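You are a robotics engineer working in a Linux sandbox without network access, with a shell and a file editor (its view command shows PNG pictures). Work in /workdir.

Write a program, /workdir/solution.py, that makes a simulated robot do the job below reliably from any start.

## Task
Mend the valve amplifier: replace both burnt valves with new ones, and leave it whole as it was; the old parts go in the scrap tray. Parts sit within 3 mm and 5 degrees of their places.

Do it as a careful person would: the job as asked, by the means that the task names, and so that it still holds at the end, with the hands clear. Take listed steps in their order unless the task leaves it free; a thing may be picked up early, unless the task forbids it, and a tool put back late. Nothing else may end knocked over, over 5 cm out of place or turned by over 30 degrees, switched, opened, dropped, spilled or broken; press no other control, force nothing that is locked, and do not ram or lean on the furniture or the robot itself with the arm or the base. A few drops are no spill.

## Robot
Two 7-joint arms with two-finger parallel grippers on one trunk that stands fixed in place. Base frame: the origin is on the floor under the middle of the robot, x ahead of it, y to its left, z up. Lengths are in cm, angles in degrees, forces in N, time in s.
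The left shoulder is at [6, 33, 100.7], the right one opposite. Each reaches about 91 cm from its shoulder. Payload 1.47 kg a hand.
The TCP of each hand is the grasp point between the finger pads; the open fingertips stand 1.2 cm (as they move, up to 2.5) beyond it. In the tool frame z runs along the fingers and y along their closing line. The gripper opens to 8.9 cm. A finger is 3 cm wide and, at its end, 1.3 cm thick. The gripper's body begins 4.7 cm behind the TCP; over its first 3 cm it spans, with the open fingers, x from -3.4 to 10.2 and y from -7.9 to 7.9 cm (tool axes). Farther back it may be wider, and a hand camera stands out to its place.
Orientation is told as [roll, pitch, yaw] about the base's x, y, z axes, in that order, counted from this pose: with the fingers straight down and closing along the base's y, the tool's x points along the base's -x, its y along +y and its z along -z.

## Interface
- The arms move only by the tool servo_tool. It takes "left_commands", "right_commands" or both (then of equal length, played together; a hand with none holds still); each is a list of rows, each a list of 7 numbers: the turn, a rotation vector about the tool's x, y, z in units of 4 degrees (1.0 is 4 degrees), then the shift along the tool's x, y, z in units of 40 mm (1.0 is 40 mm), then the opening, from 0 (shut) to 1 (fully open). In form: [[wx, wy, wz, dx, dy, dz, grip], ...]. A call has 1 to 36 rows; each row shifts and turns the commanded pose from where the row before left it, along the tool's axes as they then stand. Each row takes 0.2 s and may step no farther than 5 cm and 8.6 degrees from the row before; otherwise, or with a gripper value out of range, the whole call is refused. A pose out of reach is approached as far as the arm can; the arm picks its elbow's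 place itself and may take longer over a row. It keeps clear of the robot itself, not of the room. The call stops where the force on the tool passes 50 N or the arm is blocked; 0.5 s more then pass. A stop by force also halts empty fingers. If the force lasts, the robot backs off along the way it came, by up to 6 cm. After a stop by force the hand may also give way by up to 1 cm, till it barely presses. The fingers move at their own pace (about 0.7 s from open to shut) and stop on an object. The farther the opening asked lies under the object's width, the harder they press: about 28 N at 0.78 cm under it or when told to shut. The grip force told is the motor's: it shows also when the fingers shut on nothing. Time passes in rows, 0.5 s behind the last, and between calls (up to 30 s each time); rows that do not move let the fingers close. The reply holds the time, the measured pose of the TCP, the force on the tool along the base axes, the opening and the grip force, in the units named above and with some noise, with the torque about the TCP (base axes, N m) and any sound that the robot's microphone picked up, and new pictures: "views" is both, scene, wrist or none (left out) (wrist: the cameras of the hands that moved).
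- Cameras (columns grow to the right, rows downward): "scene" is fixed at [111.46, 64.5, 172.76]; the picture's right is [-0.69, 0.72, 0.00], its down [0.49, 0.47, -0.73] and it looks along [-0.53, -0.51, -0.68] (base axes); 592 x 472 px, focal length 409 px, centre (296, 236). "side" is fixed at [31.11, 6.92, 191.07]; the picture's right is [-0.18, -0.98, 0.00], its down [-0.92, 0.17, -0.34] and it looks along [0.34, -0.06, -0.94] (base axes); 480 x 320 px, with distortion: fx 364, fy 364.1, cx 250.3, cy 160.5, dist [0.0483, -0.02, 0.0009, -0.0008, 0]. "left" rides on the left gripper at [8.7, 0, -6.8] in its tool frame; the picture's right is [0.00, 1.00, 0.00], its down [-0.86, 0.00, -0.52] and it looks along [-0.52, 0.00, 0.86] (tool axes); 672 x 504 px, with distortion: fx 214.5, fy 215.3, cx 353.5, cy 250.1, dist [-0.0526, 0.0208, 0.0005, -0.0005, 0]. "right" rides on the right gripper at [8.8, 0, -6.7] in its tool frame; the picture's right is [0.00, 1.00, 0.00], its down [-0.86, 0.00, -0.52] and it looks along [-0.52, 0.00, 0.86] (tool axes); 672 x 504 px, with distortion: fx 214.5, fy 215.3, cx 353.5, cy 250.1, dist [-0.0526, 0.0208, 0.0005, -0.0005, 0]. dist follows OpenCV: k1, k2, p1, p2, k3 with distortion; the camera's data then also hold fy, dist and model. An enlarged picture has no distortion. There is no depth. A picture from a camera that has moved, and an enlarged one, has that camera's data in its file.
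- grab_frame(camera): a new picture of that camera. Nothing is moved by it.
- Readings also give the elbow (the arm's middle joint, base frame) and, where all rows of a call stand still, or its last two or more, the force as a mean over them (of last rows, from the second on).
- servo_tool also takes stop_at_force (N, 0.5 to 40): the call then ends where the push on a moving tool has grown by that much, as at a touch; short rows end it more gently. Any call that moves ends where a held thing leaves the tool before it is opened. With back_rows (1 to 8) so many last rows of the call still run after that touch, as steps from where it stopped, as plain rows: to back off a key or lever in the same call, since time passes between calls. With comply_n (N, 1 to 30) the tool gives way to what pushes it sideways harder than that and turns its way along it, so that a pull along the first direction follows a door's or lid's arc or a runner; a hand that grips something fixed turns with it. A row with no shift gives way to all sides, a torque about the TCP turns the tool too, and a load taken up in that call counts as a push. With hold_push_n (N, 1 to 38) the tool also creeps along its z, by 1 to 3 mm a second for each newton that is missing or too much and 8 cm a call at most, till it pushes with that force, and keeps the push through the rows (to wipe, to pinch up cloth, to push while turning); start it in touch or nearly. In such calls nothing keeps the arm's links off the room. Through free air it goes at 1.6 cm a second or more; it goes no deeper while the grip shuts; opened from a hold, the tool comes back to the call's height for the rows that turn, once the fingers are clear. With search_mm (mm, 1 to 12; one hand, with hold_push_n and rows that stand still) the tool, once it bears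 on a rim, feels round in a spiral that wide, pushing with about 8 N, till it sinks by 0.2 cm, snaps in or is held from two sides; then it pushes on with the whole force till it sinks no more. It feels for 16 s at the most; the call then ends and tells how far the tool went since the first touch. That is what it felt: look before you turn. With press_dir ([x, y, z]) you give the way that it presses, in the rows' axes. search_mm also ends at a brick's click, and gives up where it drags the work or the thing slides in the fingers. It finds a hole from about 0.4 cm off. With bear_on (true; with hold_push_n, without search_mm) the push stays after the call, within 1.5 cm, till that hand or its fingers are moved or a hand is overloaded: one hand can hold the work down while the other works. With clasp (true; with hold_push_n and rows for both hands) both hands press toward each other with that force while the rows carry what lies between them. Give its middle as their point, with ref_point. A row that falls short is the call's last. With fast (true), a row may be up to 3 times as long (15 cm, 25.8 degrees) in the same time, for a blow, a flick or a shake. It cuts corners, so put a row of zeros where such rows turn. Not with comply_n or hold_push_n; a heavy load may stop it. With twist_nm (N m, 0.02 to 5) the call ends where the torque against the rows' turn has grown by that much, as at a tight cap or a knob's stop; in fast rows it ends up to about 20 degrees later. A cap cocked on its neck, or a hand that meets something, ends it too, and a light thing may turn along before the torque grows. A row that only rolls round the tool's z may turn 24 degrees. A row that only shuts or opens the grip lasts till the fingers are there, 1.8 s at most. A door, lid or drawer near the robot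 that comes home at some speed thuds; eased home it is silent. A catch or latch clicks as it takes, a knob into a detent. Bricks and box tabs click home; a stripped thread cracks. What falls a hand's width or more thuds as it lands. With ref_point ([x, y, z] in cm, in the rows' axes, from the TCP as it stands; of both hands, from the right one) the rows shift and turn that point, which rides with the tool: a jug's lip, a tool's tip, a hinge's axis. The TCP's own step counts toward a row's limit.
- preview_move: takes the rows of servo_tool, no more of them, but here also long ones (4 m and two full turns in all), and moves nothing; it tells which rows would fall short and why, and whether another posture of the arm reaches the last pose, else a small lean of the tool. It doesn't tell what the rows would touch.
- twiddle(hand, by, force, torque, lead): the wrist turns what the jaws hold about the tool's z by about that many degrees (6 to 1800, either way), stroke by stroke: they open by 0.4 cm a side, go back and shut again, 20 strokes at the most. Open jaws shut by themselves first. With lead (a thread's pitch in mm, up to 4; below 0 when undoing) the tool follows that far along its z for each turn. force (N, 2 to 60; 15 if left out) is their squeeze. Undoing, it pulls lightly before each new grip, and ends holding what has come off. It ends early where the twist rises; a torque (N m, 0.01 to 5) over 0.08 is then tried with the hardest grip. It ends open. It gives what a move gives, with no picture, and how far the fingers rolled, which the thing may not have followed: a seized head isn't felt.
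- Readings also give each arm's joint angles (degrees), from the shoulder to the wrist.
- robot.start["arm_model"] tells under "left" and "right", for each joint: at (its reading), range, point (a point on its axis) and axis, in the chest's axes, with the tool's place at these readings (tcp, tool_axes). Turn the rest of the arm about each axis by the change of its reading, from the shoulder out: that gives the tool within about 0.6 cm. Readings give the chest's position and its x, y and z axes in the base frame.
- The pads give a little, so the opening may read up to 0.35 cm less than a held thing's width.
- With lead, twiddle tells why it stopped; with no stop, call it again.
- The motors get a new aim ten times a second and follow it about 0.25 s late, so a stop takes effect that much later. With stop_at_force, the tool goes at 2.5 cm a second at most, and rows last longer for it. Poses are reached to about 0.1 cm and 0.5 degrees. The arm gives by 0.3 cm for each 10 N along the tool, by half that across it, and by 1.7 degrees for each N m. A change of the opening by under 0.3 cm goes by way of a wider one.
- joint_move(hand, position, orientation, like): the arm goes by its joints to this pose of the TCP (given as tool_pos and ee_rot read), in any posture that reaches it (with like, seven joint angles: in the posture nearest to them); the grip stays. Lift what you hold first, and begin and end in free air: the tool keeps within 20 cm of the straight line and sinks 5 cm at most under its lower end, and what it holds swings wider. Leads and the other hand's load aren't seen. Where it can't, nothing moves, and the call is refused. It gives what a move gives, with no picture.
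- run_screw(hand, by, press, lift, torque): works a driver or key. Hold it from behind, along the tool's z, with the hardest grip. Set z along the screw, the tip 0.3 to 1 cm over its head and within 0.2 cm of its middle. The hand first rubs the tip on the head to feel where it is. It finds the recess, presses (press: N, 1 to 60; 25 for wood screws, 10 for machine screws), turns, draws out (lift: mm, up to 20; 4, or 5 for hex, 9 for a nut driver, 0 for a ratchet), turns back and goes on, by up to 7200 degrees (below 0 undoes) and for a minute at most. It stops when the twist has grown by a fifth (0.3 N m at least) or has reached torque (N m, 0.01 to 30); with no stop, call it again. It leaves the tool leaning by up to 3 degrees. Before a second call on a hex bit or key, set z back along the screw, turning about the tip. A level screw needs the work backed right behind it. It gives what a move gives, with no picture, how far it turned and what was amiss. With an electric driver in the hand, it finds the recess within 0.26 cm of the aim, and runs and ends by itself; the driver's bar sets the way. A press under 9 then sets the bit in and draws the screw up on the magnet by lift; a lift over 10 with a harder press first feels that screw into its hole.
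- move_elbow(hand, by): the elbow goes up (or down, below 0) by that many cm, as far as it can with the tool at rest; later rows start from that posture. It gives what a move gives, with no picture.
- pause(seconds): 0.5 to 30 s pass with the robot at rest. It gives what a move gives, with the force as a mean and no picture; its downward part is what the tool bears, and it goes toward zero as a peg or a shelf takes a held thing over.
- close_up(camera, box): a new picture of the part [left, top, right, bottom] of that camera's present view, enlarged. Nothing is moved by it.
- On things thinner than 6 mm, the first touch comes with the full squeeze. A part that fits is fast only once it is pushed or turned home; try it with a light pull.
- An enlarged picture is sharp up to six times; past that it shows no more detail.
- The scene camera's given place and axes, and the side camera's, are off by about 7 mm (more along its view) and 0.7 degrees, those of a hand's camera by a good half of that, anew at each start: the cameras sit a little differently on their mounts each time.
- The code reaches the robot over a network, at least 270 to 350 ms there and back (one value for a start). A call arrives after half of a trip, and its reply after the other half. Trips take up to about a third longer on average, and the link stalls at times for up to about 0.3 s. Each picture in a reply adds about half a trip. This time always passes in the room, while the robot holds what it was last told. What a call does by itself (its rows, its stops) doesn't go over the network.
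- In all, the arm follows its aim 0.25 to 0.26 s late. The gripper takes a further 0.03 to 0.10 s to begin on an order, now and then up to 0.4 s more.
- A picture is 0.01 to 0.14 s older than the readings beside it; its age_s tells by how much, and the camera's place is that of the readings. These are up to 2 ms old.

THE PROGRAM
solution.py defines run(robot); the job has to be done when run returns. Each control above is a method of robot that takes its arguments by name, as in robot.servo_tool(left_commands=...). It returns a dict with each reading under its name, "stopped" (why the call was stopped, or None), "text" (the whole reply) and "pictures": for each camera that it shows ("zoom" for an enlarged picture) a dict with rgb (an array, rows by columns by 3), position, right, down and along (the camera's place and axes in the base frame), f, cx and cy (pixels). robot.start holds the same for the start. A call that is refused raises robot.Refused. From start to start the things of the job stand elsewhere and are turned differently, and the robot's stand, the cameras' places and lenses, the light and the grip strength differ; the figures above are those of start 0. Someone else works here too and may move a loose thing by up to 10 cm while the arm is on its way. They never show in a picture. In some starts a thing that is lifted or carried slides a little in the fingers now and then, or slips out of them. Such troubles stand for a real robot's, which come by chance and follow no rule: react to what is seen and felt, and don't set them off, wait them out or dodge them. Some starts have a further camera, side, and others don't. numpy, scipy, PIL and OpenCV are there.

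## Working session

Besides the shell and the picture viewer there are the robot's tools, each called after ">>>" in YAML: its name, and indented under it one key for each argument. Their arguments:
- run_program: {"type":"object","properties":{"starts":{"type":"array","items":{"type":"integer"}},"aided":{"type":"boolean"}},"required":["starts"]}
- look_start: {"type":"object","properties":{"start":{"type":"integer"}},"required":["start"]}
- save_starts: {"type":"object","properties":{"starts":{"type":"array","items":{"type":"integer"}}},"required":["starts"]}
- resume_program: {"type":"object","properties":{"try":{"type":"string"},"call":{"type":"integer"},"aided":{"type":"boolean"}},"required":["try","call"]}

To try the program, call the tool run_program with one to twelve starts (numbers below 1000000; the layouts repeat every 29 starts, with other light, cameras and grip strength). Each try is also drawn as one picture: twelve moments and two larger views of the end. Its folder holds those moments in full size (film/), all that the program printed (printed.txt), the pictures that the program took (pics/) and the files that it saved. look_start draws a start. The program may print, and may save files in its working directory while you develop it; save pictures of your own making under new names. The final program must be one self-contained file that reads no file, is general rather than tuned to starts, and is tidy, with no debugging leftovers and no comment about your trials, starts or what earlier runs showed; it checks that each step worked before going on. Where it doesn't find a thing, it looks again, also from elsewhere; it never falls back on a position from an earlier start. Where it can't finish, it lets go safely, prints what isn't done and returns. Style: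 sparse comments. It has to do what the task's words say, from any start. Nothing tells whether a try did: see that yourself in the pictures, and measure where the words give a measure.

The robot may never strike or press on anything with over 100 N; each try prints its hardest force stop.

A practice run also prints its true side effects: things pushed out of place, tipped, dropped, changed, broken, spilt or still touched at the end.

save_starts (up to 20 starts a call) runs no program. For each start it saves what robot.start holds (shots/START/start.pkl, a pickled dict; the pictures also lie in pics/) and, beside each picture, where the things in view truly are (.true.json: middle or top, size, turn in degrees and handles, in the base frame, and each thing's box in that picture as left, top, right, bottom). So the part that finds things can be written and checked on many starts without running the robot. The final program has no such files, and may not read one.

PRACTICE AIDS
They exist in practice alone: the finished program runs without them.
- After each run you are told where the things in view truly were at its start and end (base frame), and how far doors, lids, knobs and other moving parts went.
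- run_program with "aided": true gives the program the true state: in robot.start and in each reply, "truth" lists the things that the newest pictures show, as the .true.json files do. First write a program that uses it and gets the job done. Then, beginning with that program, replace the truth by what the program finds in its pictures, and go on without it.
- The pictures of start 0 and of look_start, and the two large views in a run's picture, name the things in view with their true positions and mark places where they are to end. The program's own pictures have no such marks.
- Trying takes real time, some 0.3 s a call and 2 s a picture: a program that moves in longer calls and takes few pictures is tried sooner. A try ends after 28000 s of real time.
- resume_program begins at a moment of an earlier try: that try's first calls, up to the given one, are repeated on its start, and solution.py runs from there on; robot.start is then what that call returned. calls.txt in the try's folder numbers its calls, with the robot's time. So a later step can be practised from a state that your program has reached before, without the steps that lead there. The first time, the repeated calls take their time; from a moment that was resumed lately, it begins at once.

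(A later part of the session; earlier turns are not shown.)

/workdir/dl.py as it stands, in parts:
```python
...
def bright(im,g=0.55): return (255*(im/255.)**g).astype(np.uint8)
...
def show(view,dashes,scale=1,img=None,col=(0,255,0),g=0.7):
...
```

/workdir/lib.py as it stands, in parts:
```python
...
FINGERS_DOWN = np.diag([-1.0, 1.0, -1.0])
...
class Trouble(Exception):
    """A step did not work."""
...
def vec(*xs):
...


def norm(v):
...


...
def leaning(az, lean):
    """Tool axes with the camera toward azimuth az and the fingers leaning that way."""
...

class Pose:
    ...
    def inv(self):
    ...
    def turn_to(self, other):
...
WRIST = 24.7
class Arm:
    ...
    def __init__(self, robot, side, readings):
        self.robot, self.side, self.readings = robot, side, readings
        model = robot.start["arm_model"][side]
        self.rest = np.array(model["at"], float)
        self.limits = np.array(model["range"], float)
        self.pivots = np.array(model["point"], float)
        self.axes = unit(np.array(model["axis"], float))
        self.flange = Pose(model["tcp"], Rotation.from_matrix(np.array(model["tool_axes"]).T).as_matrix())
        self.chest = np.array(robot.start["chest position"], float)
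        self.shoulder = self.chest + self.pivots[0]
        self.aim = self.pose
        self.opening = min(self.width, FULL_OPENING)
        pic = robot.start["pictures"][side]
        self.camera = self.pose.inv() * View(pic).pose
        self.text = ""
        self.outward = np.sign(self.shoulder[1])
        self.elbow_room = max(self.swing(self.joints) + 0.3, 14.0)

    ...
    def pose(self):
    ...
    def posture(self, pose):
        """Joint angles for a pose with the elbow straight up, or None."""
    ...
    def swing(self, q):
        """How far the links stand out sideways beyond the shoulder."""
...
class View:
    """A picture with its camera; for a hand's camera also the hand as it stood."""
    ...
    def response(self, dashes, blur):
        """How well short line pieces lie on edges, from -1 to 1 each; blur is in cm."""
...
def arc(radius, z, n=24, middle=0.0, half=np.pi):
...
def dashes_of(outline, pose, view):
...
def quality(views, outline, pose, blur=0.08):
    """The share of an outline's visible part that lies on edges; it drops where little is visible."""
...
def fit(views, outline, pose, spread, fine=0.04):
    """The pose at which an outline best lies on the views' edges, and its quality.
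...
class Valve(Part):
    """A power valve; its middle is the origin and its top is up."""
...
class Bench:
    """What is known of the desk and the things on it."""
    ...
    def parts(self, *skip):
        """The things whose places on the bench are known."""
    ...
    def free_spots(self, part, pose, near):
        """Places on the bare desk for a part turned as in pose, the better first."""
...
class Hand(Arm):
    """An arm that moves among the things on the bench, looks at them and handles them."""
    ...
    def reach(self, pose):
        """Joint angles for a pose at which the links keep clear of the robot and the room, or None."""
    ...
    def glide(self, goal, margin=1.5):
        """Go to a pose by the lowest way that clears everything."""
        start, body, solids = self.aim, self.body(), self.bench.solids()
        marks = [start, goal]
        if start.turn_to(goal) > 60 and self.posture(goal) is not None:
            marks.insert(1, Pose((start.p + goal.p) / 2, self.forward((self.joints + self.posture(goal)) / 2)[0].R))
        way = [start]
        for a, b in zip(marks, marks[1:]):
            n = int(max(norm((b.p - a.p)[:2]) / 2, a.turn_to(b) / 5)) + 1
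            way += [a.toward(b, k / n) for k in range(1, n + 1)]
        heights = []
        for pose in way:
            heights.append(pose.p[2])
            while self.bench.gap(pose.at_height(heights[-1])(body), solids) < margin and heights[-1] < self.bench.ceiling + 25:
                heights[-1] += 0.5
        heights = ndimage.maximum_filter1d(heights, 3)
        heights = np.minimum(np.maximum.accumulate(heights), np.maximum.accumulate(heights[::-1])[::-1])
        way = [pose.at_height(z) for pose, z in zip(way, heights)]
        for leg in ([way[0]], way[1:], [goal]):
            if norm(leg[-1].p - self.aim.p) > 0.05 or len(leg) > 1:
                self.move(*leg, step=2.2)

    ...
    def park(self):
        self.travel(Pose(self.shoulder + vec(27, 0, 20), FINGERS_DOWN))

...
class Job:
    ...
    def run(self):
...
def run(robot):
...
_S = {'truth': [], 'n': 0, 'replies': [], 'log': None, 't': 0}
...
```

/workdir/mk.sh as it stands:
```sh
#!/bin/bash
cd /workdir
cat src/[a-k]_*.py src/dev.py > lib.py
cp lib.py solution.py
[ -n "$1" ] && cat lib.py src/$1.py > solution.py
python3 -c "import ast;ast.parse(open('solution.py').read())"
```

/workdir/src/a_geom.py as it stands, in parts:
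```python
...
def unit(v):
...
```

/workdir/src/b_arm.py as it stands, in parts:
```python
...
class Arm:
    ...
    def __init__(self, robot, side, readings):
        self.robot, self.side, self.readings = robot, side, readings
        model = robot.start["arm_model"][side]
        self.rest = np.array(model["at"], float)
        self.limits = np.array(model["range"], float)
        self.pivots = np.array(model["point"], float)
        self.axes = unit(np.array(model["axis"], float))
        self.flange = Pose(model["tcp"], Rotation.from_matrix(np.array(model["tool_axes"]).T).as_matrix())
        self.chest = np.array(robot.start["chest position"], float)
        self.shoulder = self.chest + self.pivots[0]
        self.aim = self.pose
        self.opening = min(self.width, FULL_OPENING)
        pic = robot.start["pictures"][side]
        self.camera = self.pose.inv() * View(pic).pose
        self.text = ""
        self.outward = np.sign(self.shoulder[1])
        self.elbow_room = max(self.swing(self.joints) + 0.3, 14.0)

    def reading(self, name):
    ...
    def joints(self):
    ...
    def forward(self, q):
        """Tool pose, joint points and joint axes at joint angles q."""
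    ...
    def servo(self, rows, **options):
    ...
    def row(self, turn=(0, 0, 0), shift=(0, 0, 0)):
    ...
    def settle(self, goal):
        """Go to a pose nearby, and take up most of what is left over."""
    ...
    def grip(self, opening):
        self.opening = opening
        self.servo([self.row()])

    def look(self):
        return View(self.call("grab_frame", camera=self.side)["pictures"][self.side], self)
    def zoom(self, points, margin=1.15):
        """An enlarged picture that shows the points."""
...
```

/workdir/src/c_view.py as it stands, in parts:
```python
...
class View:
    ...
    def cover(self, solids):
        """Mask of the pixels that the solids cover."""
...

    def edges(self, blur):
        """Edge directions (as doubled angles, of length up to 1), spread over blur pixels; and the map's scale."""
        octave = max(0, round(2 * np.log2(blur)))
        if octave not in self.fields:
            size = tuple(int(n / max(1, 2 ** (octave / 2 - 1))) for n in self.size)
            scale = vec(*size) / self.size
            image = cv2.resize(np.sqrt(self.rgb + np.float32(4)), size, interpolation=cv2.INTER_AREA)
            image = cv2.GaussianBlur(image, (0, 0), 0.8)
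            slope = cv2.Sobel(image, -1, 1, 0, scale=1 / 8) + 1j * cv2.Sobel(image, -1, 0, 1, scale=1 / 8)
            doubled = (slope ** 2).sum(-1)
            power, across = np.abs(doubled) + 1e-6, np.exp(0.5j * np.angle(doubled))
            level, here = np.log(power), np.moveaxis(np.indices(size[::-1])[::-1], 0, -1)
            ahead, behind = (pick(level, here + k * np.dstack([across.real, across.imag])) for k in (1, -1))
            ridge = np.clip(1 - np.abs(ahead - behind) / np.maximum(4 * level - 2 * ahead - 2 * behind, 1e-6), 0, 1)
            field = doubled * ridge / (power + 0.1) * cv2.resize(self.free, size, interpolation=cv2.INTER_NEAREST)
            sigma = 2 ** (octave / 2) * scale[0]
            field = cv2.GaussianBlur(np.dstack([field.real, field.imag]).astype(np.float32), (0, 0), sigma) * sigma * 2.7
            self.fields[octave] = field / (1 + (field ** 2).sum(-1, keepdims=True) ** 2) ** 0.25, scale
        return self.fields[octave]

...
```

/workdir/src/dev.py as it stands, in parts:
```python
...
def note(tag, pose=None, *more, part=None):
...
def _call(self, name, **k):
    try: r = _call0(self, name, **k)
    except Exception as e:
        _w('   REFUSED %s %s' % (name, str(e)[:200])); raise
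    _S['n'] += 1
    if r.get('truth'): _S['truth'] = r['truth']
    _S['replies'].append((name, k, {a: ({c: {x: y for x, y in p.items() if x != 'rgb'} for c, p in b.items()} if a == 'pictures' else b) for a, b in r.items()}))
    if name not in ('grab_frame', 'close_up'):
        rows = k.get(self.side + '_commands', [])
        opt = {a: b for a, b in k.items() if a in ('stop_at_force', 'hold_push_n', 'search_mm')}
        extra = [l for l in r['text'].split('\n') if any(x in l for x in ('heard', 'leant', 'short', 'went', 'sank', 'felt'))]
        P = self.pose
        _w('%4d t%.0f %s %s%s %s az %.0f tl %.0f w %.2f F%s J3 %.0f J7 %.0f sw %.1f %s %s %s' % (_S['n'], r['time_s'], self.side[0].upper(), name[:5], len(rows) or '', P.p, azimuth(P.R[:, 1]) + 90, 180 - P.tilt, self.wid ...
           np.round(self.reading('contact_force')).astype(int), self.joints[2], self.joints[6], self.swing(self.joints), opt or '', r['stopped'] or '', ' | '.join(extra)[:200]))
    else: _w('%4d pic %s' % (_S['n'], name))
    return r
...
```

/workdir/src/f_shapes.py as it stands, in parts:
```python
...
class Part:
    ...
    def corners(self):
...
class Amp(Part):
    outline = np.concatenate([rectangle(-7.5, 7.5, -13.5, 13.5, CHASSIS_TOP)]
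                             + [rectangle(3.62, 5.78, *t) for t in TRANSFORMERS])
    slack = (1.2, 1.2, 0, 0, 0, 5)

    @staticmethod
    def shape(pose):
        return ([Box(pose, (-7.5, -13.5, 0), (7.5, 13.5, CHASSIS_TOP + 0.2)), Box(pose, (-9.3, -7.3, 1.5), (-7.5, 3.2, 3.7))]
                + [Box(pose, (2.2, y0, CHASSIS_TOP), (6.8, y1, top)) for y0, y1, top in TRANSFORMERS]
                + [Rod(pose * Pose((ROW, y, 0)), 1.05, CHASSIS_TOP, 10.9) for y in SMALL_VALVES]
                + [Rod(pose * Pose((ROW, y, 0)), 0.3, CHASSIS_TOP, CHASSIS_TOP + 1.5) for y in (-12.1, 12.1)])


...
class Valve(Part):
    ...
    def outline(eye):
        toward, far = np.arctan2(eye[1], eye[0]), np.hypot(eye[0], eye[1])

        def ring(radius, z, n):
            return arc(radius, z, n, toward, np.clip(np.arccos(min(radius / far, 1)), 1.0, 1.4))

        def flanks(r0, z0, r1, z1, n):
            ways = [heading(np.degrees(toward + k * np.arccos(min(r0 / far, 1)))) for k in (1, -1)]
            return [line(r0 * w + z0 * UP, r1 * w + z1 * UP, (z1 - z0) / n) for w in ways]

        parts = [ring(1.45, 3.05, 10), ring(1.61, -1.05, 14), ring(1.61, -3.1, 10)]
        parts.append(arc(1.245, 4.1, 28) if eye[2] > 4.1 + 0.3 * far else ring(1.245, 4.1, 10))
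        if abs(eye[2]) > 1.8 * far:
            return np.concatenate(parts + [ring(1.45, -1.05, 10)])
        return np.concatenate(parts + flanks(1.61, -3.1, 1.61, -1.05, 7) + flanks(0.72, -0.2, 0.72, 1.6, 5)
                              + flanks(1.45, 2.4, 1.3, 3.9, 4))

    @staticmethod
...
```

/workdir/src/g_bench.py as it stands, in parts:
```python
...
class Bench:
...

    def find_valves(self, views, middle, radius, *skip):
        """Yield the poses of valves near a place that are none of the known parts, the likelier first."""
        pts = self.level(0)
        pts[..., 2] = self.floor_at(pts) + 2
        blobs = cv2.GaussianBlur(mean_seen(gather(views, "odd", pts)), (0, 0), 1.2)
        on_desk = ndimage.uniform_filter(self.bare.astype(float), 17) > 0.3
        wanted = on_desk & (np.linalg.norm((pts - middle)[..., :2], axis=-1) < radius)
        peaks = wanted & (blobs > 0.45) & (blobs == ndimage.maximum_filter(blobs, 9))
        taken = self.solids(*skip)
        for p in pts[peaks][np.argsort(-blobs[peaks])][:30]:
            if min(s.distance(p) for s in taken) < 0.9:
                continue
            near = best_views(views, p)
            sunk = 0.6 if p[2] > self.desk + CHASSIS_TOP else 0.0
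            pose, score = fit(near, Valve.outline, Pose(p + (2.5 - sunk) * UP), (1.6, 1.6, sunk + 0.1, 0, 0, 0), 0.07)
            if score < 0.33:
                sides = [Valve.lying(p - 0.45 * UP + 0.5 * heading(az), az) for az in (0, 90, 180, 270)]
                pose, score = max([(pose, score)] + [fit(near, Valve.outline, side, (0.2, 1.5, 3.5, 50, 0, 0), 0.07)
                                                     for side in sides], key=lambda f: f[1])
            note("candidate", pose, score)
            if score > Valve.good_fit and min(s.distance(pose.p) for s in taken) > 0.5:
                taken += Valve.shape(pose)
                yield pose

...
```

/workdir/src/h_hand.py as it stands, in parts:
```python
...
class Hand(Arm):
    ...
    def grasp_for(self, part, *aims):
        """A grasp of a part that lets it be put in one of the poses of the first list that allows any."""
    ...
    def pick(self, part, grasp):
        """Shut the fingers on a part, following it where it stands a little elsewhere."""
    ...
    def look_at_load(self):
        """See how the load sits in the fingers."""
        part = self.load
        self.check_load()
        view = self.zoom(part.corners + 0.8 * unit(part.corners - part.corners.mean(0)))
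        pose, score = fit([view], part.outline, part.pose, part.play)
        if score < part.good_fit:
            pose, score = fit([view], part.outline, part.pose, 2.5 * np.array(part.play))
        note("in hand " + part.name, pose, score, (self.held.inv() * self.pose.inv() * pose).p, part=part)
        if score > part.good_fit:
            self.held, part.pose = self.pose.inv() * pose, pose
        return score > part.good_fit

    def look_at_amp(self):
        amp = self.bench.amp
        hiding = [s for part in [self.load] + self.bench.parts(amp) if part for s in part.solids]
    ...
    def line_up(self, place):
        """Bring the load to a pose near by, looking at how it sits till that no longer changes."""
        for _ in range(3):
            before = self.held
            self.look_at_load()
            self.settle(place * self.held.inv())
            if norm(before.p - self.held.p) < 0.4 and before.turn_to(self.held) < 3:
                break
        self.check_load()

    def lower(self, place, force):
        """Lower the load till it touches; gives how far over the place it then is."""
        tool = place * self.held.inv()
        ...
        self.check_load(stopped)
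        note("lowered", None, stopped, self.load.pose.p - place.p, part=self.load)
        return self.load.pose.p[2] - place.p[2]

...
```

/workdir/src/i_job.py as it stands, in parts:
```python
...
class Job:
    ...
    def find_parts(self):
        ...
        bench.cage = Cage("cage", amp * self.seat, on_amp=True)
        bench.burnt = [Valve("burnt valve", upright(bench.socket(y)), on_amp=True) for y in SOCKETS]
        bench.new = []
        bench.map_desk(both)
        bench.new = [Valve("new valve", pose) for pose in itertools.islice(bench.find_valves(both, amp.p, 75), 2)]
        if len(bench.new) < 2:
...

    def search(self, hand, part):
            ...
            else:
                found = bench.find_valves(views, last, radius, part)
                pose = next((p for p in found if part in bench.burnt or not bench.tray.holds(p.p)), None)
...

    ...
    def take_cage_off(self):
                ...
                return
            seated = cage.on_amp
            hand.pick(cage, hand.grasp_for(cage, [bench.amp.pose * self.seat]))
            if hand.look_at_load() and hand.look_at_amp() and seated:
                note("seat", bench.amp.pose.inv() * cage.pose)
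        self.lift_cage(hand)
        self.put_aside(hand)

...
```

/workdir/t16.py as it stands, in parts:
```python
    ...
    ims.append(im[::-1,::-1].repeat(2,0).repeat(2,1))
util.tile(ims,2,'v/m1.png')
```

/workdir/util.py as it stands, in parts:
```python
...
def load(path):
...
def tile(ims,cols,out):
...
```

```bash
cd /workdir && cat > rp.py <<'E'
"""Offline replay of a recorded run through the present code."""
import lib, pickle, glob, os, util, sys, time
from lib import *
from PIL import Image
class End(BaseException): pass
class Replay:
    class Refused(Exception): pass
    def __init__(s,path,until=None):
        d=pickle.load(open(path+'/replay.pkl','rb')); s.start=d['start']; s.replies=d['replies']; s.k=0; s.until=until or len(s.replies)
        files=[f for f in sorted(glob.glob(path+'/pics/*.png'),key=lambda f:int(os.path.basename(f).split('_')[0])) if not os.path.basename(f).startswith('000_')]
        s.file={}
        for i,(n,k,r) in enumerate(s.replies):
            if r.get('pictures'): s.file[i]=files.pop(0)
    def reply(s,i):
        n,k,r=s.replies[i]; r=dict(r)
        if i in s.file: r['pictures']={c:dict(p,rgb=np.array(Image.open(s.file[i]).convert('RGB'))) for c,p in r['pictures'].items()}
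        return r
    def __getattr__(s,name):
        def f(**k):
            if s.k>=s.until or s.replies[s.k][0]!=name: raise End(f'call {s.k+1}: {name}')
            s.k+=1; return s.reply(s.k-1)
        return f
def replay(path,until=None):
    lib._S['path']='/tmp/replay.log'; lib._S['n']=0
    rb=Replay(path,until); job=Job(rb)
    try: job.run()
    except End as e: print('ended at',e)
    return job
def drawmap(b,extra=()):
    im=np.dstack([b.clutter*20,b.bare*120,b.clutter*0]).astype(np.uint8)
    for part in b.parts():
        i=np.round((part.pose(part.skin)[:,:2]-(b.XS[0],b.YS[0]))/.5).astype(int); im[i[:,0],i[:,1],2]=255
    for p in extra:
        i=np.round((p[:2]-(b.XS[0],b.YS[0]))/.5).astype(int); im[i[0],i[1]]=255
    return im[::-1,::-1].repeat(3,0).repeat(3,1)
E
cat > t18.py <<'E'
from rp import *
j=replay('runs/013_start3',43); b=j.bench; h=j.left
sp=b.free_spots(b.cage,b.amp.pose,b.cage.pose.p); print(np.array(sp)[:6])
for p in sp[:4]:
    T=Pose(p,b.amp.pose.R)*h.held.inv(); q=h.posture(T); print(T.p,q,h.swing(q) if q is not None else None,h.elbow_room,norm((T.p-WRIST*T.axis-h.shoulder)[:2]))
util.tile([drawmap(b,sp)],1,'v/m1.png')
E
python3 t18.py
```

```text
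ended at call 44: servo_tool
[[51.   52.   74.96]
 [41.   54.   74.96]
 [43.   54.   74.96]
 [45.   54.   74.96]
 [47.   54.   74.96]
 [41.   52.   74.96]]
[51.   52.14 87.44] [ -28.85   15.56    0.    112.52   16.01   61.01 -127.78] 30.539768537704333 14.284226565784547 52.08146914314979
[41.   54.14 87.44] [ -37.32    3.03    0.    128.61   14.71   59.31 -136.09] 32.53731593696598 14.284226565784547 44.92354716669516
[43.   54.14 87.44] [ -35.82    5.81    0.    125.22   14.97   59.61 -134.65] 32.538556505391426 14.284226565784547 46.50382676701182
[45.   54.14 87.44] [ -34.43    8.62    0.    121.67   15.17   60.04 -133.24] 32.53929194580774 14.284226565784547 48.115348049392786
```

```bash
cd /workdir && python3 - <<'E'
def sub(f,a,b):
    s=open(f).read(); assert a in s,(f,a); open(f,'w').write(s.replace(a,b))
sub('src/b_arm.py',"""        self.elbow_room = max(self.swing(self.joints) + 0.3, 14.0)
""","""        # A wall stands close beside the right shoulder.
        self.elbow_room = max(self.swing(self.joints), 14.0) if side == "right" else 45.0
""")
sub('src/b_arm.py',"""        self.opening = opening
        self.servo([self.row()])
""","""        self.opening = opening
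        if abs(self.width - opening) > 0.4:
            self.servo([self.row()])
""")
sub('src/h_hand.py',"Pose(self.shoulder + vec(27, 0, 20), FINGERS_DOWN)","Pose(self.shoulder + vec(29, 0, 18), leaning(0, 0))")
sub('src/h_hand.py',"""        if start.turn_to(goal) > 60 and self.posture(goal) is not None:
            marks.insert(1, Pose((start.p + goal.p) / 2, self.forward((self.joints + self.posture(goal)) / 2)[0].R))
""","""        if start.turn_to(goal) > 60:
            q = self.reach(goal)
            if q is None:
                raise Trouble(f"the {self.side} hand can't get there")
            marks.insert(1, Pose((start.p + goal.p) / 2, self.forward((self.joints + q) / 2)[0].R))
""")
E
cat > sub.py <<'E'
def sub(f,a,b):
    f='/workdir/src/'+f; s=open(f).read(); assert s.count(a)==1,(f,s.count(a),a); open(f,'w').write(s.replace(a,b))
E
./mk.sh; python3 - <<'E'
import pickle,numpy as np
from lib import *
class R: pass
for s in range(0,29):
    r=R(); r.start=pickle.load(open(f'shots/{s}/start.pkl','rb')); b=Bench()
    o=[]
    for side in('left','right'):
        h=Hand(r,side,dict(r.start),b); q=h.reach(Pose(h.shoulder + vec(29, 0, 18), leaning(0, 0)))
        o.append('%s %s sw %.1f %s'%(h.pose.p.round(),h.joints.round()[[0,2,6]],h.swing(h.joints),q is not None))
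    print(s,*o)
E
```

```text
0 [ 35.  61. 108.] [-36.  -7. 138.] sw 33.0 True [ 36. -14. 113.] [  41.   -7. -146.] sw 15.0 True
1 [ 39.   6. 114.] [  37.    2. -141.] sw 7.9 True [ 40. -24. 106.] [  76.  -43. -139.] sw 25.3 True
2 [ 42.  20. 107.] [  38.  -15. -155.] sw 11.2 True [ 42. -20. 106.] [  61.  -33. -148.] sw 18.8 True
3 [ 44.  14. 105.] [  83.  -49. -142.] sw 14.0 True [ 42. -20. 107.] [  60.  -33. -148.] sw 18.6 True
4 [ 43.  18. 105.] [  39.  -14. -154.] sw 10.2 True [ 41. -21. 106.] [  28.   -8. -159.] sw 14.4 True
5 [ 35.  17. 110.] [  61.  -23. -139.] sw 18.3 True [ 36. -17. 110.] [  28.    1. -151.] sw 14.7 True
6 [ 43.  17. 103.] [  39.  -14. -154.] sw 10.0 True [ 39. -24. 111.] [  48.  -25. -153.] sw 19.3 True
7 [ 40.  23. 109.] [  65.  -36. -146.] sw 19.0 True [ 44. -13. 104.] [  58.  -28. -148.] sw 12.5 True
8 [ 41.  22. 110.] [  97.  -50. -128.] sw 26.4 True [ 37. -12. 113.] [  54.  -16. -141.] sw 14.9 True
9 [ 37.  11. 107.] [  52.  -15. -141.] sw 12.9 True [ 34. -20. 114.] [  51.  -17. -144.] sw 19.9 True
10 [ 36.  14. 110.] [  61.  -23. -139.] sw 16.0 True [ 41. -21. 106.] [  28.   -7. -158.] sw 14.2 True
11 [ 34.  19. 111.] [  55.  -20. -142.] sw 18.5 True [ 36. -14. 113.] [  41.   -7. -146.] sw 14.9 True
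12 [ 44.  14. 105.] [  73.  -41. -145.] sw 11.4 True [ 42. -19. 104.] [  60.  -32. -148.] sw 17.4 True
13 [ 43.  16. 104.] [  72.  -41. -145.] sw 13.8 True [ 37. -12. 113.] [  54.  -16. -141.] sw 14.8 True
14 [ 44.  14. 104.] [  73.  -42. -145.] sw 11.5 True [ 38. -27. 112.] [  39.  -19. -158.] sw 18.8 True
15 [ 35.  18. 111.] [  73.  -31. -133.] sw 21.5 True [ 42. -20. 106.] [  35.  -13. -156.] sw 14.9 True
16 [ 38.  11. 107.] [  47.  -10. -142.] sw 11.8 True [ 42. -18. 103.] [  43.  -18. -153.] sw 14.8 True
17 [ 35.  17. 113.] [  52.  -16. -143.] sw 15.8 True [ 42. -19. 107.] [  36.  -12. -155.] sw 14.3 True
18 [ 43.  18. 105.] [  39.  -15. -154.] sw 10.4 True [ 42. -19. 107.] [  57.  -30. -149.] sw 17.0 True
19 [ 36.  16. 110.] [  67.  -27. -136.] sw 18.5 True [ 44. -14. 106.] [  61.  -31. -148.] sw 13.5 True
20 [ 44.  23. 109.] [  63.  -39. -152.] sw 14.9 True [ 35. -18. 113.] [  28.    0. -152.] sw 14.9 True
21 [ 38.  11. 108.] [  54.  -16. -140.] sw 12.8 True [ 42. -20. 104.] [  35.  -13. -156.] sw 14.8 True
22 [ 35.  17. 112.] [  61.  -23. -139.] sw 17.9 True [ 35. -18. 112.] [  53.  -18. -142.] sw 19.2 True
23 [ 44.  13. 106.] [  54.  -24. -149.] sw 9.3 True [ 37. -28. 112.] [  38.  -19. -159.] sw 19.5 True
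24 [ 43.  18. 105.] [  61.  -33. -148.] sw 13.7 True [ 43. -17. 106.] [  53.  -25. -150.] sw 14.7 True
25 [ 44.  13. 105.] [  53.  -24. -149.] sw 9.2 True [ 40. -23. 103.] [  51.  -28. -151.] sw 19.7 True
26 [ 34.  19. 111.] [  61.  -23. -139.] sw 19.3 True [ 41. -21. 106.] [  28.   -8. -158.] sw 14.3 True
27 [ 41.  22. 106.] [  47.  -24. -153.] sw 14.1 True [ 36. -16. 110.] [  31.   -1. -150.] sw 14.9 True
28 [ 39.   6. 111.] [  33.    6. -141.] sw 7.8 True [ 42. -25. 113.] [  88.  -49. -139.] sw 24.9 True
```

>>> run_program:
  starts: [3]
  aided: true

```text
start 3: the program ran to its end; ended at 308 s after 195 calls; force stops 0; side effects: burnt valve is still touched; picture: runs/014_start3/film.png
truly, at the start (base frame, cm): valve cage middle [41.6, -7.0, 86.2], turned -90.0 degrees; small valve middle [41.6, 1.1, 83.0], turned -90.0 degrees; small valve middle [41.6, -3.6, 83.0], turned -90.0 degrees; power valve middle [48.0, 15.7, 79.5], turned 28.0 degrees; power valve middle [44.8, 25.9, 79.5], turned 161.0 degrees; burnt valve middle [41.6, -9.0, 83.9], turned -90.0 degrees; burnt valve middle [41.6, -14.5, 83.9], turned -90.0 degrees; scrap tray top [43.0, -31.5, 75.4], turned -90.0 degrees; valve holder middle [39.0, 18.0, 76.3], turned -90.0 degrees; valve amplifier treble knob middle [36.5, -13.2, 77.6], turned to 150.0 degrees (shut 0.0, open 300.0); valve amplifier middle [44.8, -7.0, 80.8], turned -90.0 degrees; valve amplifier bass knob middle [36.5, -9.1, 77.6], turned to 150.0 degrees (shut 0.0, open 300.0); scrap tray middle [43.0, -31.5, 76.5], turned -90.0 degrees; valve amplifier gain knob middle [36.5, -4.9, 77.6], turned to 150.0 degrees (shut 0.0, open 300.0); straight instrument plug middle [59.0, 23.3, 75.6],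 turned 0.0 degrees; instrument cord middle [67.5, -7.6, 75.3]
truly, at the end (base frame, cm): valve cage middle [41.0, 54.0, 80.7], turned -90.0 degrees; small valve middle [41.6, 1.1, 83.0], turned -90.0 degrees; small valve middle [41.6, -3.6, 83.0], turned -90.0 degrees; power valve middle [48.0, 15.7, 79.5], turned 28.0 degrees; power valve middle [44.8, 25.9, 79.5], turned 161.0 degrees; burnt valve middle [41.6, -9.0, 83.9], turned -90.0 degrees; burnt valve middle [59.9, -36.4, 86.2], turned -165.0 degrees; scrap tray top [43.0, -31.5, 75.4], turned -90.0 degrees; scrap tray middle [43.0, -31.5, 76.5], turned -90.0 degrees; instrument cord middle [67.5, -7.6, 75.3]; valve amplifier treble knob middle [36.5, -13.2, 77.6], turned to 150.0 degrees (shut 0.0, open 300.0); valve amplifier middle [44.8, -7.0, 80.8], turned -90.0 degrees; valve amplifier bass knob middle [36.5, -9.1, 77.6], turned to 150.0 degrees (shut 0.0, open 300.0); leaflet middle [94.4, -18.9, 88.3], turned -96.0 degrees; valve amplifier gain knob middle [36.5, -4.9, 77.6], turned to 150.0 degrees (shut 0.0, open 300.0)
truly, parts that move: valve amplifier treble knob turns from 0 (shut) to 300 (open) degrees: 150 at the start, 150 to 150 on the way, 150 at the end; valve amplifier bass knob turns from 0 (shut) to 300 (open) degrees: 150 at the start, 150 to 150 on the way, 150 at the end; valve amplifier gain knob turns from 0 (shut) to 300 (open) degrees: 150 at the start, 150 to 150 on the way, 150 at the end; amplifier treble knob turns from 0 (shut) to 300 (open) degrees: 150 at the start, 150 to 150 on the way, 150 at the end; channel four fader slides from 0 (shut) to 56 (open) mm: -0 at the start, -0 to -0 on the way, -0 at the end; channel three fader slides from 0 (shut) to 56 (open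) mm: 28 at the start, 28 to 28 on the way, 28 at the end; channel two fader slides from 0 (shut) to 56 (open) mm: -0 at the start, -0 to -0 on the way, -0 at the end; channel one fader slides from 0 (shut) to 56 (open) mm: 4 at the start, 4 to 4 on the way, 4 at the end
scrapping burnt valve 1: the burnt valve did not come to rest where it should
scrapping burnt valve 1: the burnt valve did not come to rest where it should
scrapping burnt valve 1: the burnt valve did not come to rest where it should
scrapping burnt valve 1: the burnt valve did not come to rest where it should
scrapping burnt valve 1: the burnt valve did not come to rest where it should
scrapping burnt valve 1: the burnt valve did not come to rest where it should
scrapping burnt valve 1: the burnt valve did not come to rest where it should
scrapping burnt valve 1: the burnt valve did not come to rest where it should
clearing the right hand: the burnt valve did not come to rest where it should
clearing the right hand: the burnt valve did not come to rest where it should
clearing the right hand: the burnt valve did not come to rest where it should
clearing the right hand: the burnt valve did not come to rest where it should
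clearing the right hand: the burnt valve did not come to rest where it should
clearing the right hand: the burnt valve did not come to rest where it should
clearing the right hand: the burnt valve did not come to rest where it should
clearing the right hand: the burnt valve did not come to rest where it should
Not done: scrapping burnt valve 1; scrapping burnt valve 2; checking the scrap tray; fitting new valve 1; fitting new valve 2; putting the cage back
```

```bash
cd /workdir && grep -v candidate runs/014_start3/log.txt | sed -n '52,115p' | cut -c1-200
```

```text
# seat [-3.25  0.04  5.44] yaw 0.5 tilt 0.9 az -110 
  42 t93 L servo3 [41.55 -6.9  95.49] az -90 tl 15 w 1.39 F[ 0  0 -3] J3 13 J7 -52 sw 4.6   
  43 t94 L servo1 [41.66 -6.64 95.63] az 270 tl 16 w 1.39 F[ 0  1 -2] J3 12 J7 -54 sw 4.6   
  44 t96 L servo5 [ 41.57  -6.85 102.57] az 270 tl 16 w 1.39 F[-1 -1 -3] J3 12 J7 -52 sw 4.8   
  45 t99 L servo1 [ 41.57  -6.87 102.68] az 270 tl 16 w 1.39 F[ 0  0 -3] J3 12 J7 -52 sw 4.8   
  46 t107 L servo36 [41.22 54.17 89.88] az 270 tl 16 w 1.39 F[ 1  0 -2] J3 -40 J7 -136 sw 32.4   
  47 t108 L servo1 [41.26 54.14 89.44] az 270 tl 16 w 1.39 F[-1  0 -2] J3 -40 J7 -136 sw 32.4   
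  48 pic close_up
# in hand cage [41.13 53.92 77.04] yaw -0.5 tilt 0.9 az 21 0.84 [-0.04  0.01  0.08] ERR [ 0.01 -0.05 -0.04] true yaw -90.0 tilt 1
  49 t111 L servo1 [41.01 54.12 88.56] az -90 tl 16 w 1.39 F[ 1  1 -3] J3 -40 J7 -137 sw 32.4   
  50 t112 L servo1 [41.03 54.13 88.63] az -90 tl 16 w 1.39 F[ 0 -1 -3] J3 -40 J7 -137 sw 32.4   
  51 t114 L servo10 [41.   54.11 87.51] az 270 tl 15 w 1.39 F[-1  0 -4] J3 -39 J7 -138 sw 32.2 {'stop_at_force': 3.5} stopped in row 8 (left hand): the force on the tool changed by as much as was aske
# lowered  stopped in row 8 (left hand): the force on the tool changed by as much as was asked; the commanded pose now lies on the row's line, as far along as the tool got [ 0.01 -0.    0.07] ERR [ 0.
  52 t116 L servo1 [41.02 54.07 87.54] az 270 tl 16 w 4.57 F[ 0  1 -1] J3 -39 J7 -138 sw 32.2   
  53 t117 L servo1 [40.92 54.12 88.57] az -90 tl 16 w 4.57 F[0 0 0] J3 -39 J7 -137 sw 32.2   
  54 pic close_up
# locate cage [41.05 54.02 75.04] yaw -0.0 tilt 0.0 az -0 0.72 ERR [0.05 0.02 0.06] true yaw -90.0 tilt 0
# == scrapping burnt valve 1  
  55 t119 L servo3 [40.9  54.07 96.84] az 270 tl 15 w 4.57 F[0 0 0] J3 -38 J7 -130 sw 32.2   
  56 t123 L joint [ 34.98  32.97 118.73] az -0 tl 0 w 4.57 F[0 1 0] J3 1 J7 -1 sw 5.0   
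  57 t125 R servo1 [ 34.98 -33.03 118.71] az 0 tl 0 w 4.77 F[1 0 0] J3 -0 J7 0 sw 11.6   
  58 t127 R joint [ 41.58 -14.53  96.59] az 75 tl 12 w 4.77 F[0 0 0] J3 0 J7 -58 sw 12.6   
  59 t128 R servo2 [ 41.6  -14.35  92.5 ] az 75 tl 12 w 4.77 F[0 0 0] J3 0 J7 -60 sw 12.0   
  60 pic close_up
# locate burnt valve [ 41.59 -14.56  83.94] yaw 0.0 tilt 0.0 az 0 0.67 ERR [-0.01 -0.06  0.04] true yaw -90.0 tilt 0
  61 t130 R servo1 [ 41.6  -14.39  92.5 ] az 75 tl 12 w 4.77 F[ 0  1 -1] J3 0 J7 -60 sw 12.0   
  62 t133 R servo12 [ 41.63 -14.46  86.54] az 75 tl 12 w 4.77 F[1 0 0] J3 0 J7 -63 sw 10.5 {'stop_at_force': 5}  
  63 pic close_up
# locate burnt valve [ 41.59 -14.63  83.94] yaw 0.0 tilt 0.0 az 0 0.62 ERR [-0.01 -0.13  0.04] true yaw -90.0 tilt 0
  64 t135 R servo1 [ 41.55 -14.53  86.56] az 75 tl 12 w 4.77 F[0 0 0] J3 -0 J7 -63 sw 10.6   
  65 t136 R servo1 [ 41.64 -14.61  86.58] az 75 tl 12 w 4.77 F[0 0 0] J3 -0 J7 -64 sw 10.6   
  66 t138 R servo1 [ 41.57 -14.61  86.57] az 75 tl 12 w 2.86 F[-2  0  1] J3 -0 J7 -64 sw 10.6   
  67 t140 R servo10 [ 41.63 -14.69  89.59] az 75 tl 12 w 2.86 F[ 0  0 -1] J3 -0 J7 -62 sw 11.4   heard: pop
  68 t142 R servo1 [ 41.57 -14.69  90.3 ] az 75 tl 12 w 2.86 F[0 1 1] J3 -0 J7 -62 sw 11.6   
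  69 t145 R servo11 [ 42.99 -34.19  87.34] az 75 tl 12 w 2.86 F[1 2 0] J3 -19 J7 -90 sw 13.5   
  70 t146 R servo1 [ 43.01 -34.15  86.98] az 75 tl 12 w 2.86 F[ 0  0 -1] J3 -19 J7 -90 sw 13.4   
  71 pic grab_frame
# tray [ 43.16 -31.5   75.04] yaw -0.2 tilt 0.0 az -0 0.81 ERR [ 0.16 -0.    0.04] true yaw -90.0 tilt 0
  72 pic close_up
# in hand burnt valve [ 43.15 -33.77  83.81] yaw -105.1 tilt 11.3 az 75 0.6 [-0.42  0.03 -0.53] ERR [ 0.15  0.23 -0.49] true yaw -90.0 tilt 0
  73 t149 R servo3 [ 42.65 -35.29  83.93] az 75 tl 24 w 2.86 F[0 0 0] J3 -28 J7 -114 sw 16.1   
  74 t150 R servo1 [ 42.76 -35.06  84.13] az 75 tl 23 w 2.86 F[0 0 0] J3 -27 J7 -113 sw 15.7   
  75 pic close_up
# in hand burnt valve [ 43.19 -33.78  79.9 ] yaw -104.7 tilt 10.8 az 68 0.65 [-0.34  0.04 -1.2 ] ERR [ 0.29  0.72 -1.6 ] true yaw -90.0 tilt 11
  76 t152 R servo2 [ 42.39 -36.09  85.1 ] az 75 tl 34 w 2.86 F[0 0 0] J3 -33 J7 -127 sw 20.3   
  77 t153 R servo1 [ 42.24 -36.1   85.05] az 75 tl 34 w 2.86 F[0 0 0] J3 -33 J7 -127 sw 20.2   
  78 pic close_up
# in hand burnt valve [ 42.96 -34.11  80.16] yaw -105.1 tilt 0.8 az 161 0.62 [-0.03 -0.01 -0.97] ERR [ 0.36  0.99 -2.44] true yaw -89.0 tilt 22
  79 t155 R servo1 [ 42.29 -36.14  86.08] az 75 tl 33 w 2.86 F[-1  0  0] J3 -33 J7 -124 sw 20.3   
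  80 t158 R servo10 [ 42.37 -36.15  84.07] az 75 tl 33 w 2.86 F[ 0 -1  0] J3 -33 J7 -129 sw 20.3 {'stop_at_force': 3.5}  
# lowered  None [ 0.05 -0.   -0.76] ERR [ 0.33  0.95 -2.42] true yaw -89.0 tilt 21
  81 t159 R servo1 [ 42.3  -36.13  86.04] az 75 tl 33 w 2.86 F[-1 -1  0] J3 -33 J7 -124 sw 20.2   
# !! scrapping burnt valve 1: the burnt valve did not come to rest where it should  
# == scrapping burnt valve 1  
  82 t160 R servo1 [ 42.36 -36.21  86.36] az 75 tl 33 w 2.86 F[0 0 0] J3 -33 J7 -124 sw 20.4   
  83 t163 R servo10 [ 41.28 -35.33  89.35] az 30 tl 34 w 2.86 F[0 0 0] J3 -12 J7 -76 sw 13.4   
  84 pic grab_frame
# tray [ 43.07 -31.76  75.04] yaw -0.7 tilt 0.0 az -0 0.63 ERR [ 0.07 -0.26  0.04] true yaw -90.0 tilt 0
  85 pic close_up
# in hand burnt valve [ 43.19 -34.37  83.66] yaw -150.0 tilt 0.7 az 91 0.6 [-0.01  0.   -0.81] ERR [ 0.99  0.43 -3.24] true yaw -134.0 tilt 22
  86 t166 R servo2 [ 41.12 -35.32  86.84] az 30 tl 34 w 2.86 F[ 0  0 -1] J3 -19 J7 -85 sw 14.7   
  87 t167 R servo1 [ 41.32 -35.35  86.86] az 30 tl 34 w 2.86 F[0 0 0] J3 -19 J7 -85 sw 14.7   
  88 pic close_up
# in hand burnt valve [ 43.27 -34.34  80.6 ] yaw -149.9 tilt 0.7 az 134 0.57 [-0.03  0.04 -0.58] ERR [ 0.97  0.46 -3.8 ] true yaw -134.0 tilt 22
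```

```bash
cd /workdir && cat > t19.py <<'E'
from rp import *
import dl
j=replay('runs/014_start3',71); b=j.bench; h=j.right
rb=j.robot; 
v=View(rb.reply(71)['pictures']['zoom'],h); P=h.pose*h.held
print(h.held.p,h.held.tilt)
ims=[dl.bright(v.rgb),dl.show(v,P(dashes_of(Valve.outline,P,v)))]
ims[1][v.free==0]//=2
Q,s=fit([v],Valve.outline,P,Valve.play); print(quality([v],Valve.outline,P),s)
ims.append(dl.show(v,Q(dashes_of(Valve.outline,Q,v))))
v2=View(rb.reply(62)['pictures']['zoom']); ims.append(dl.bright(v2.rgb))
util.tile(ims,2,'v/m1.png')
E
python3 t19.py
```

```text
ended at call 72: close_up
[-0.56  0.    2.57] 167.99998225274464
0.6757820491396533 0.604875562828039
```

View /workdir/v/m1.png

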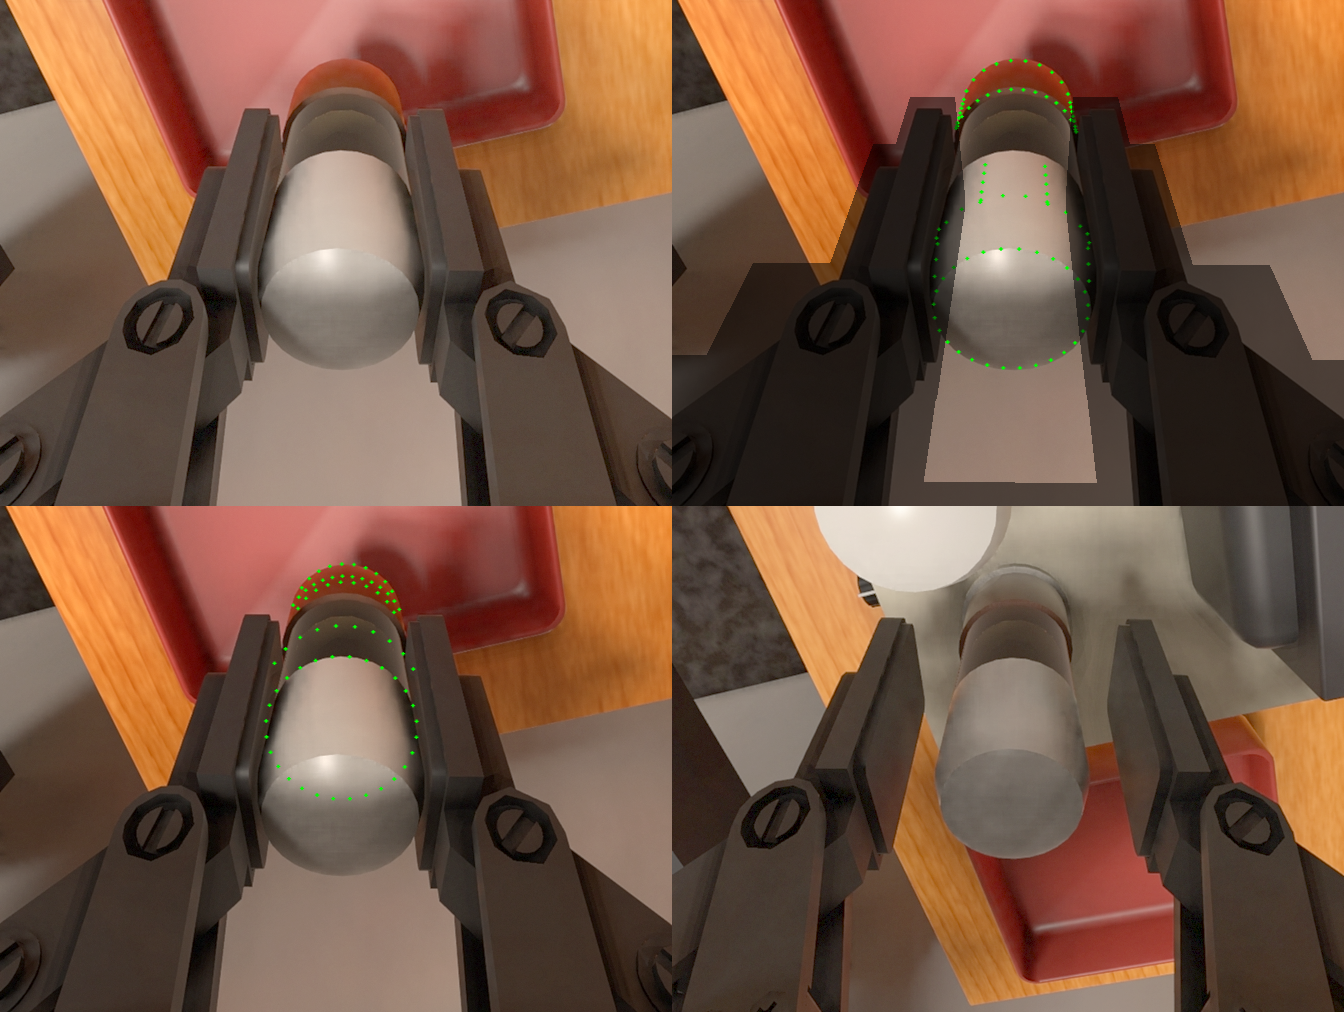

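```bash
cd /workdir && cat > t20.py <<'E'
from rp import *
import dl
j=replay('runs/014_start3',71); b=j.bench; h=j.right
rb=j.robot; 
v=View(rb.reply(71)['pictures']['zoom'],h); P=h.pose*h.held; v.free[:]=1
eye=P.inv()(v.pose.p); toward=np.arctan2(eye[1],eye[0])
for r in (1.45,):
  print([(round(z,2),round(float(v.response(P(arc(r,z,20,toward,1.0)),0.02).mean()),2)) for z in np.arange(-1.5,4.2,0.1)])
E
python3 t20.py
```

```text
ended at call 72: close_up
[(np.float64(-1.5), 0.3), (np.float64(-1.4), 0.13), (np.float64(-1.3), 0.26), (np.float64(-1.2), 0.54), (np.float64(-1.1), 0.46), (np.float64(-1.0), 0.18), (np.float64(-0.9), 0.11), (np.float64(-0.8), 0.11), (np.float64(-0.7), 0.1), (np.float64(-0.6), 0.09), (np.float64(-0.5), 0.09), (np.float64(-0.4), 0.08), (np.float64(-0.3), 0.17), (np.float64(-0.2), 0.38), (np.float64(-0.1), 0.2), (np.float64(0.0), 0.11), (np.float64(0.1), 0.09), (np.float64(0.2), 0.1), (np.float64(0.3), 0.09), (np.float64(0.4), 0.08), (np.float64(0.5), 0.07), (np.float64(0.6), 0.08), (np.float64(0.7), 0.09), (np.float64(0.8), 0.11), (np.float64(0.9), 0.07), (np.float64(1.0), 0.06), (np.float64(1.1), 0.04), (np.float64(1.2), 0.03), (np.float64(1.3), 0.03), (np.float64(1.4), 0.05), (np.float64(1.5), 0.28), (np.float64(1.6), 0.72), (np.float64(1.7), 0.15), (np.float64(1.8), -0.01), (np.float64(1.9), 0.02), (np.float64(2.0), 0.03), (np.float64(2.1), 0.03), (np.float64(2.2), 0.04), (np.float64(2.3), 0.05), (np.float64(2.4), 0.06), (np.float64(2.5), 0.06), (np.float64(2.6), 0.06), (np.float64(2.7), 0.06), (np.float64(2.8), 0.04), (np.float64(2.9), 0.06), (np.float64(3.0), 0.1), (np.float64(3.1), 0.07), (np.float64(3.2), 0.04), (np.float64(3.3), 0.08), (np.float64(3.4), 0.06), (np.float64(3.5), 0.04), (np.float64(3.6), 0.02), (np.float64(3.7), 0.0), (np.float64(3.8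), -0.03), (np.float64(3.9), -0.03), (np.float64(4.0), -0.04), (np.float64(4.1), -0.03)]
```

```bash
cd /workdir && python3 - <<'E'
from sub import sub
sub('f_shapes.py','''    @staticmethod
    def outline(eye):
        toward,''','''    # Where the coating of the glass ends, and the edges inside it.
    coating, plates = 3.05, [(0.72, -0.2, 0.72, 1.6, 5)]

    @classmethod
    def outline(cls, eye):
        toward,''')
sub('f_shapes.py','''        parts = [ring(1.45, 3.05, 10),''','''        parts = [ring(1.45, cls.coating, 10),''')
sub('f_shapes.py','''        if abs(eye[2]) > 1.8 * far:
            return np.concatenate(parts + [ring(1.45, -1.05, 10)])
        return np.concatenate(parts + flanks(1.61, -3.1, 1.61, -1.05, 7) + flanks(0.72, -0.2, 0.72, 1.6, 5)
                              + flanks(1.45, 2.4, 1.3, 3.9, 4))
''','''        if abs(eye[2]) > 1.8 * far:
            return np.concatenate(parts + [ring(1.45, -1.05, 10)])
        sides = [(1.61, -3.1, 1.61, -1.05, 7), (1.45, 2.4, 1.3, 3.9, 4)] + cls.plates
        return np.concatenate(parts + [edge for side in sides for edge in flanks(*side)])
''')
s=open('src/f_shapes.py').read()
s+='''

class BurntValve(Valve):
    coating, plates = 1.6, [(1.45, 1.6, 1.45, 2.6, 3)]
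'''
open('src/f_shapes.py','w').write(s)
sub('i_job.py','Valve("burnt valve"','BurntValve("burnt valve"')
sub('c_view.py','''    def edges(self, blur):''','''    def showing(self, solids):
        """The same picture, with what the solids cover taken as in front of the hand."""
        view = copy.copy(self)
        view.free, view.fields = self.free | cv2.dilate(self.cover(solids), np.ones((5, 5))), {}
        return view

    def edges(self, blur):''')
sub('h_hand.py','''        view = self.zoom(part.corners + 0.8 * unit(part.corners - part.corners.mean(0)))
        pose, score = fit([view], part.outline, part.pose, part.play)
        if score < part.good_fit:
            pose, score = fit([view], part.outline, part.pose, 2.5 * np.array(part.play))
        note("in hand " + part.name, pose, score, (self.held.inv() * self.pose.inv() * pose).p, part=part)
''','''        view = self.zoom(part.corners + 0.8 * unit(part.corners - part.corners.mean(0)))
        views = [view.showing(part.solids) if isinstance(part, Valve) else view]
        pose, score = part.pose, quality(views, part.outline, part.pose)
        scores = [score]
        for share in (0.25, 1, 2.5):
            other, better = fit(views, part.outline, part.pose, share * np.array(part.play))
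            scores.append(better)
            if better > score + 0.07:
                pose, score = other, better
        note("in hand " + part.name, pose, np.array(scores), (self.held.inv() * self.pose.inv() * pose).p, part=part)
''')
sub('h_hand.py','''            self.look_at_load()
            self.settle(place * self.held.inv())
''','''            self.look_at_load()
            if self.reach(place * self.held.inv()) is None:
                raise Trouble(f"the {self.load.name} sits too crooked in the fingers")
            self.settle(place * self.held.inv())
''')
sub('i_job.py','''            seated = cage.on_amp
            hand.pick(cage, hand.grasp_for(cage, [bench.amp.pose * self.seat]))
            if hand.look_at_load() and hand.look_at_amp() and seated:
                note("seat", bench.amp.pose.inv() * cage.pose)
''','''            hand.pick(cage, hand.grasp_for(cage, [bench.amp.pose * self.seat]))
''')
sub('g_bench.py','''    def find_valves(self, views, middle, radius, *skip):''','''    def find_valves(self, views, kind, middle, radius, *skip):''')
sub('g_bench.py','''fit(near, Valve.outline, Pose(p''','''fit(near, kind.outline, Pose(p''')
sub('g_bench.py','''[fit(near, Valve.outline, side,''','''[fit(near, kind.outline, side,''')
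sub('i_job.py','bench.find_valves(both, amp.p, 75)','bench.find_valves(both, Valve, amp.p, 75)')
sub('i_job.py','bench.find_valves(views, last, radius, part)','bench.find_valves(views, type(part), last, radius, part)')
sub('dev.py',"""r['stopped'] or ''""","""(r['stopped'] or '')[:70].replace('(left hand): the force on the tool changed by as much','FORCE').replace('(right hand): the force on the tool changed by as muc','FORCE')""")
sub('h_hand.py','note("lowered", None, stopped,','note("lowered", None, bool(stopped),')
E
./mk.sh
```

```text
(no output)
```

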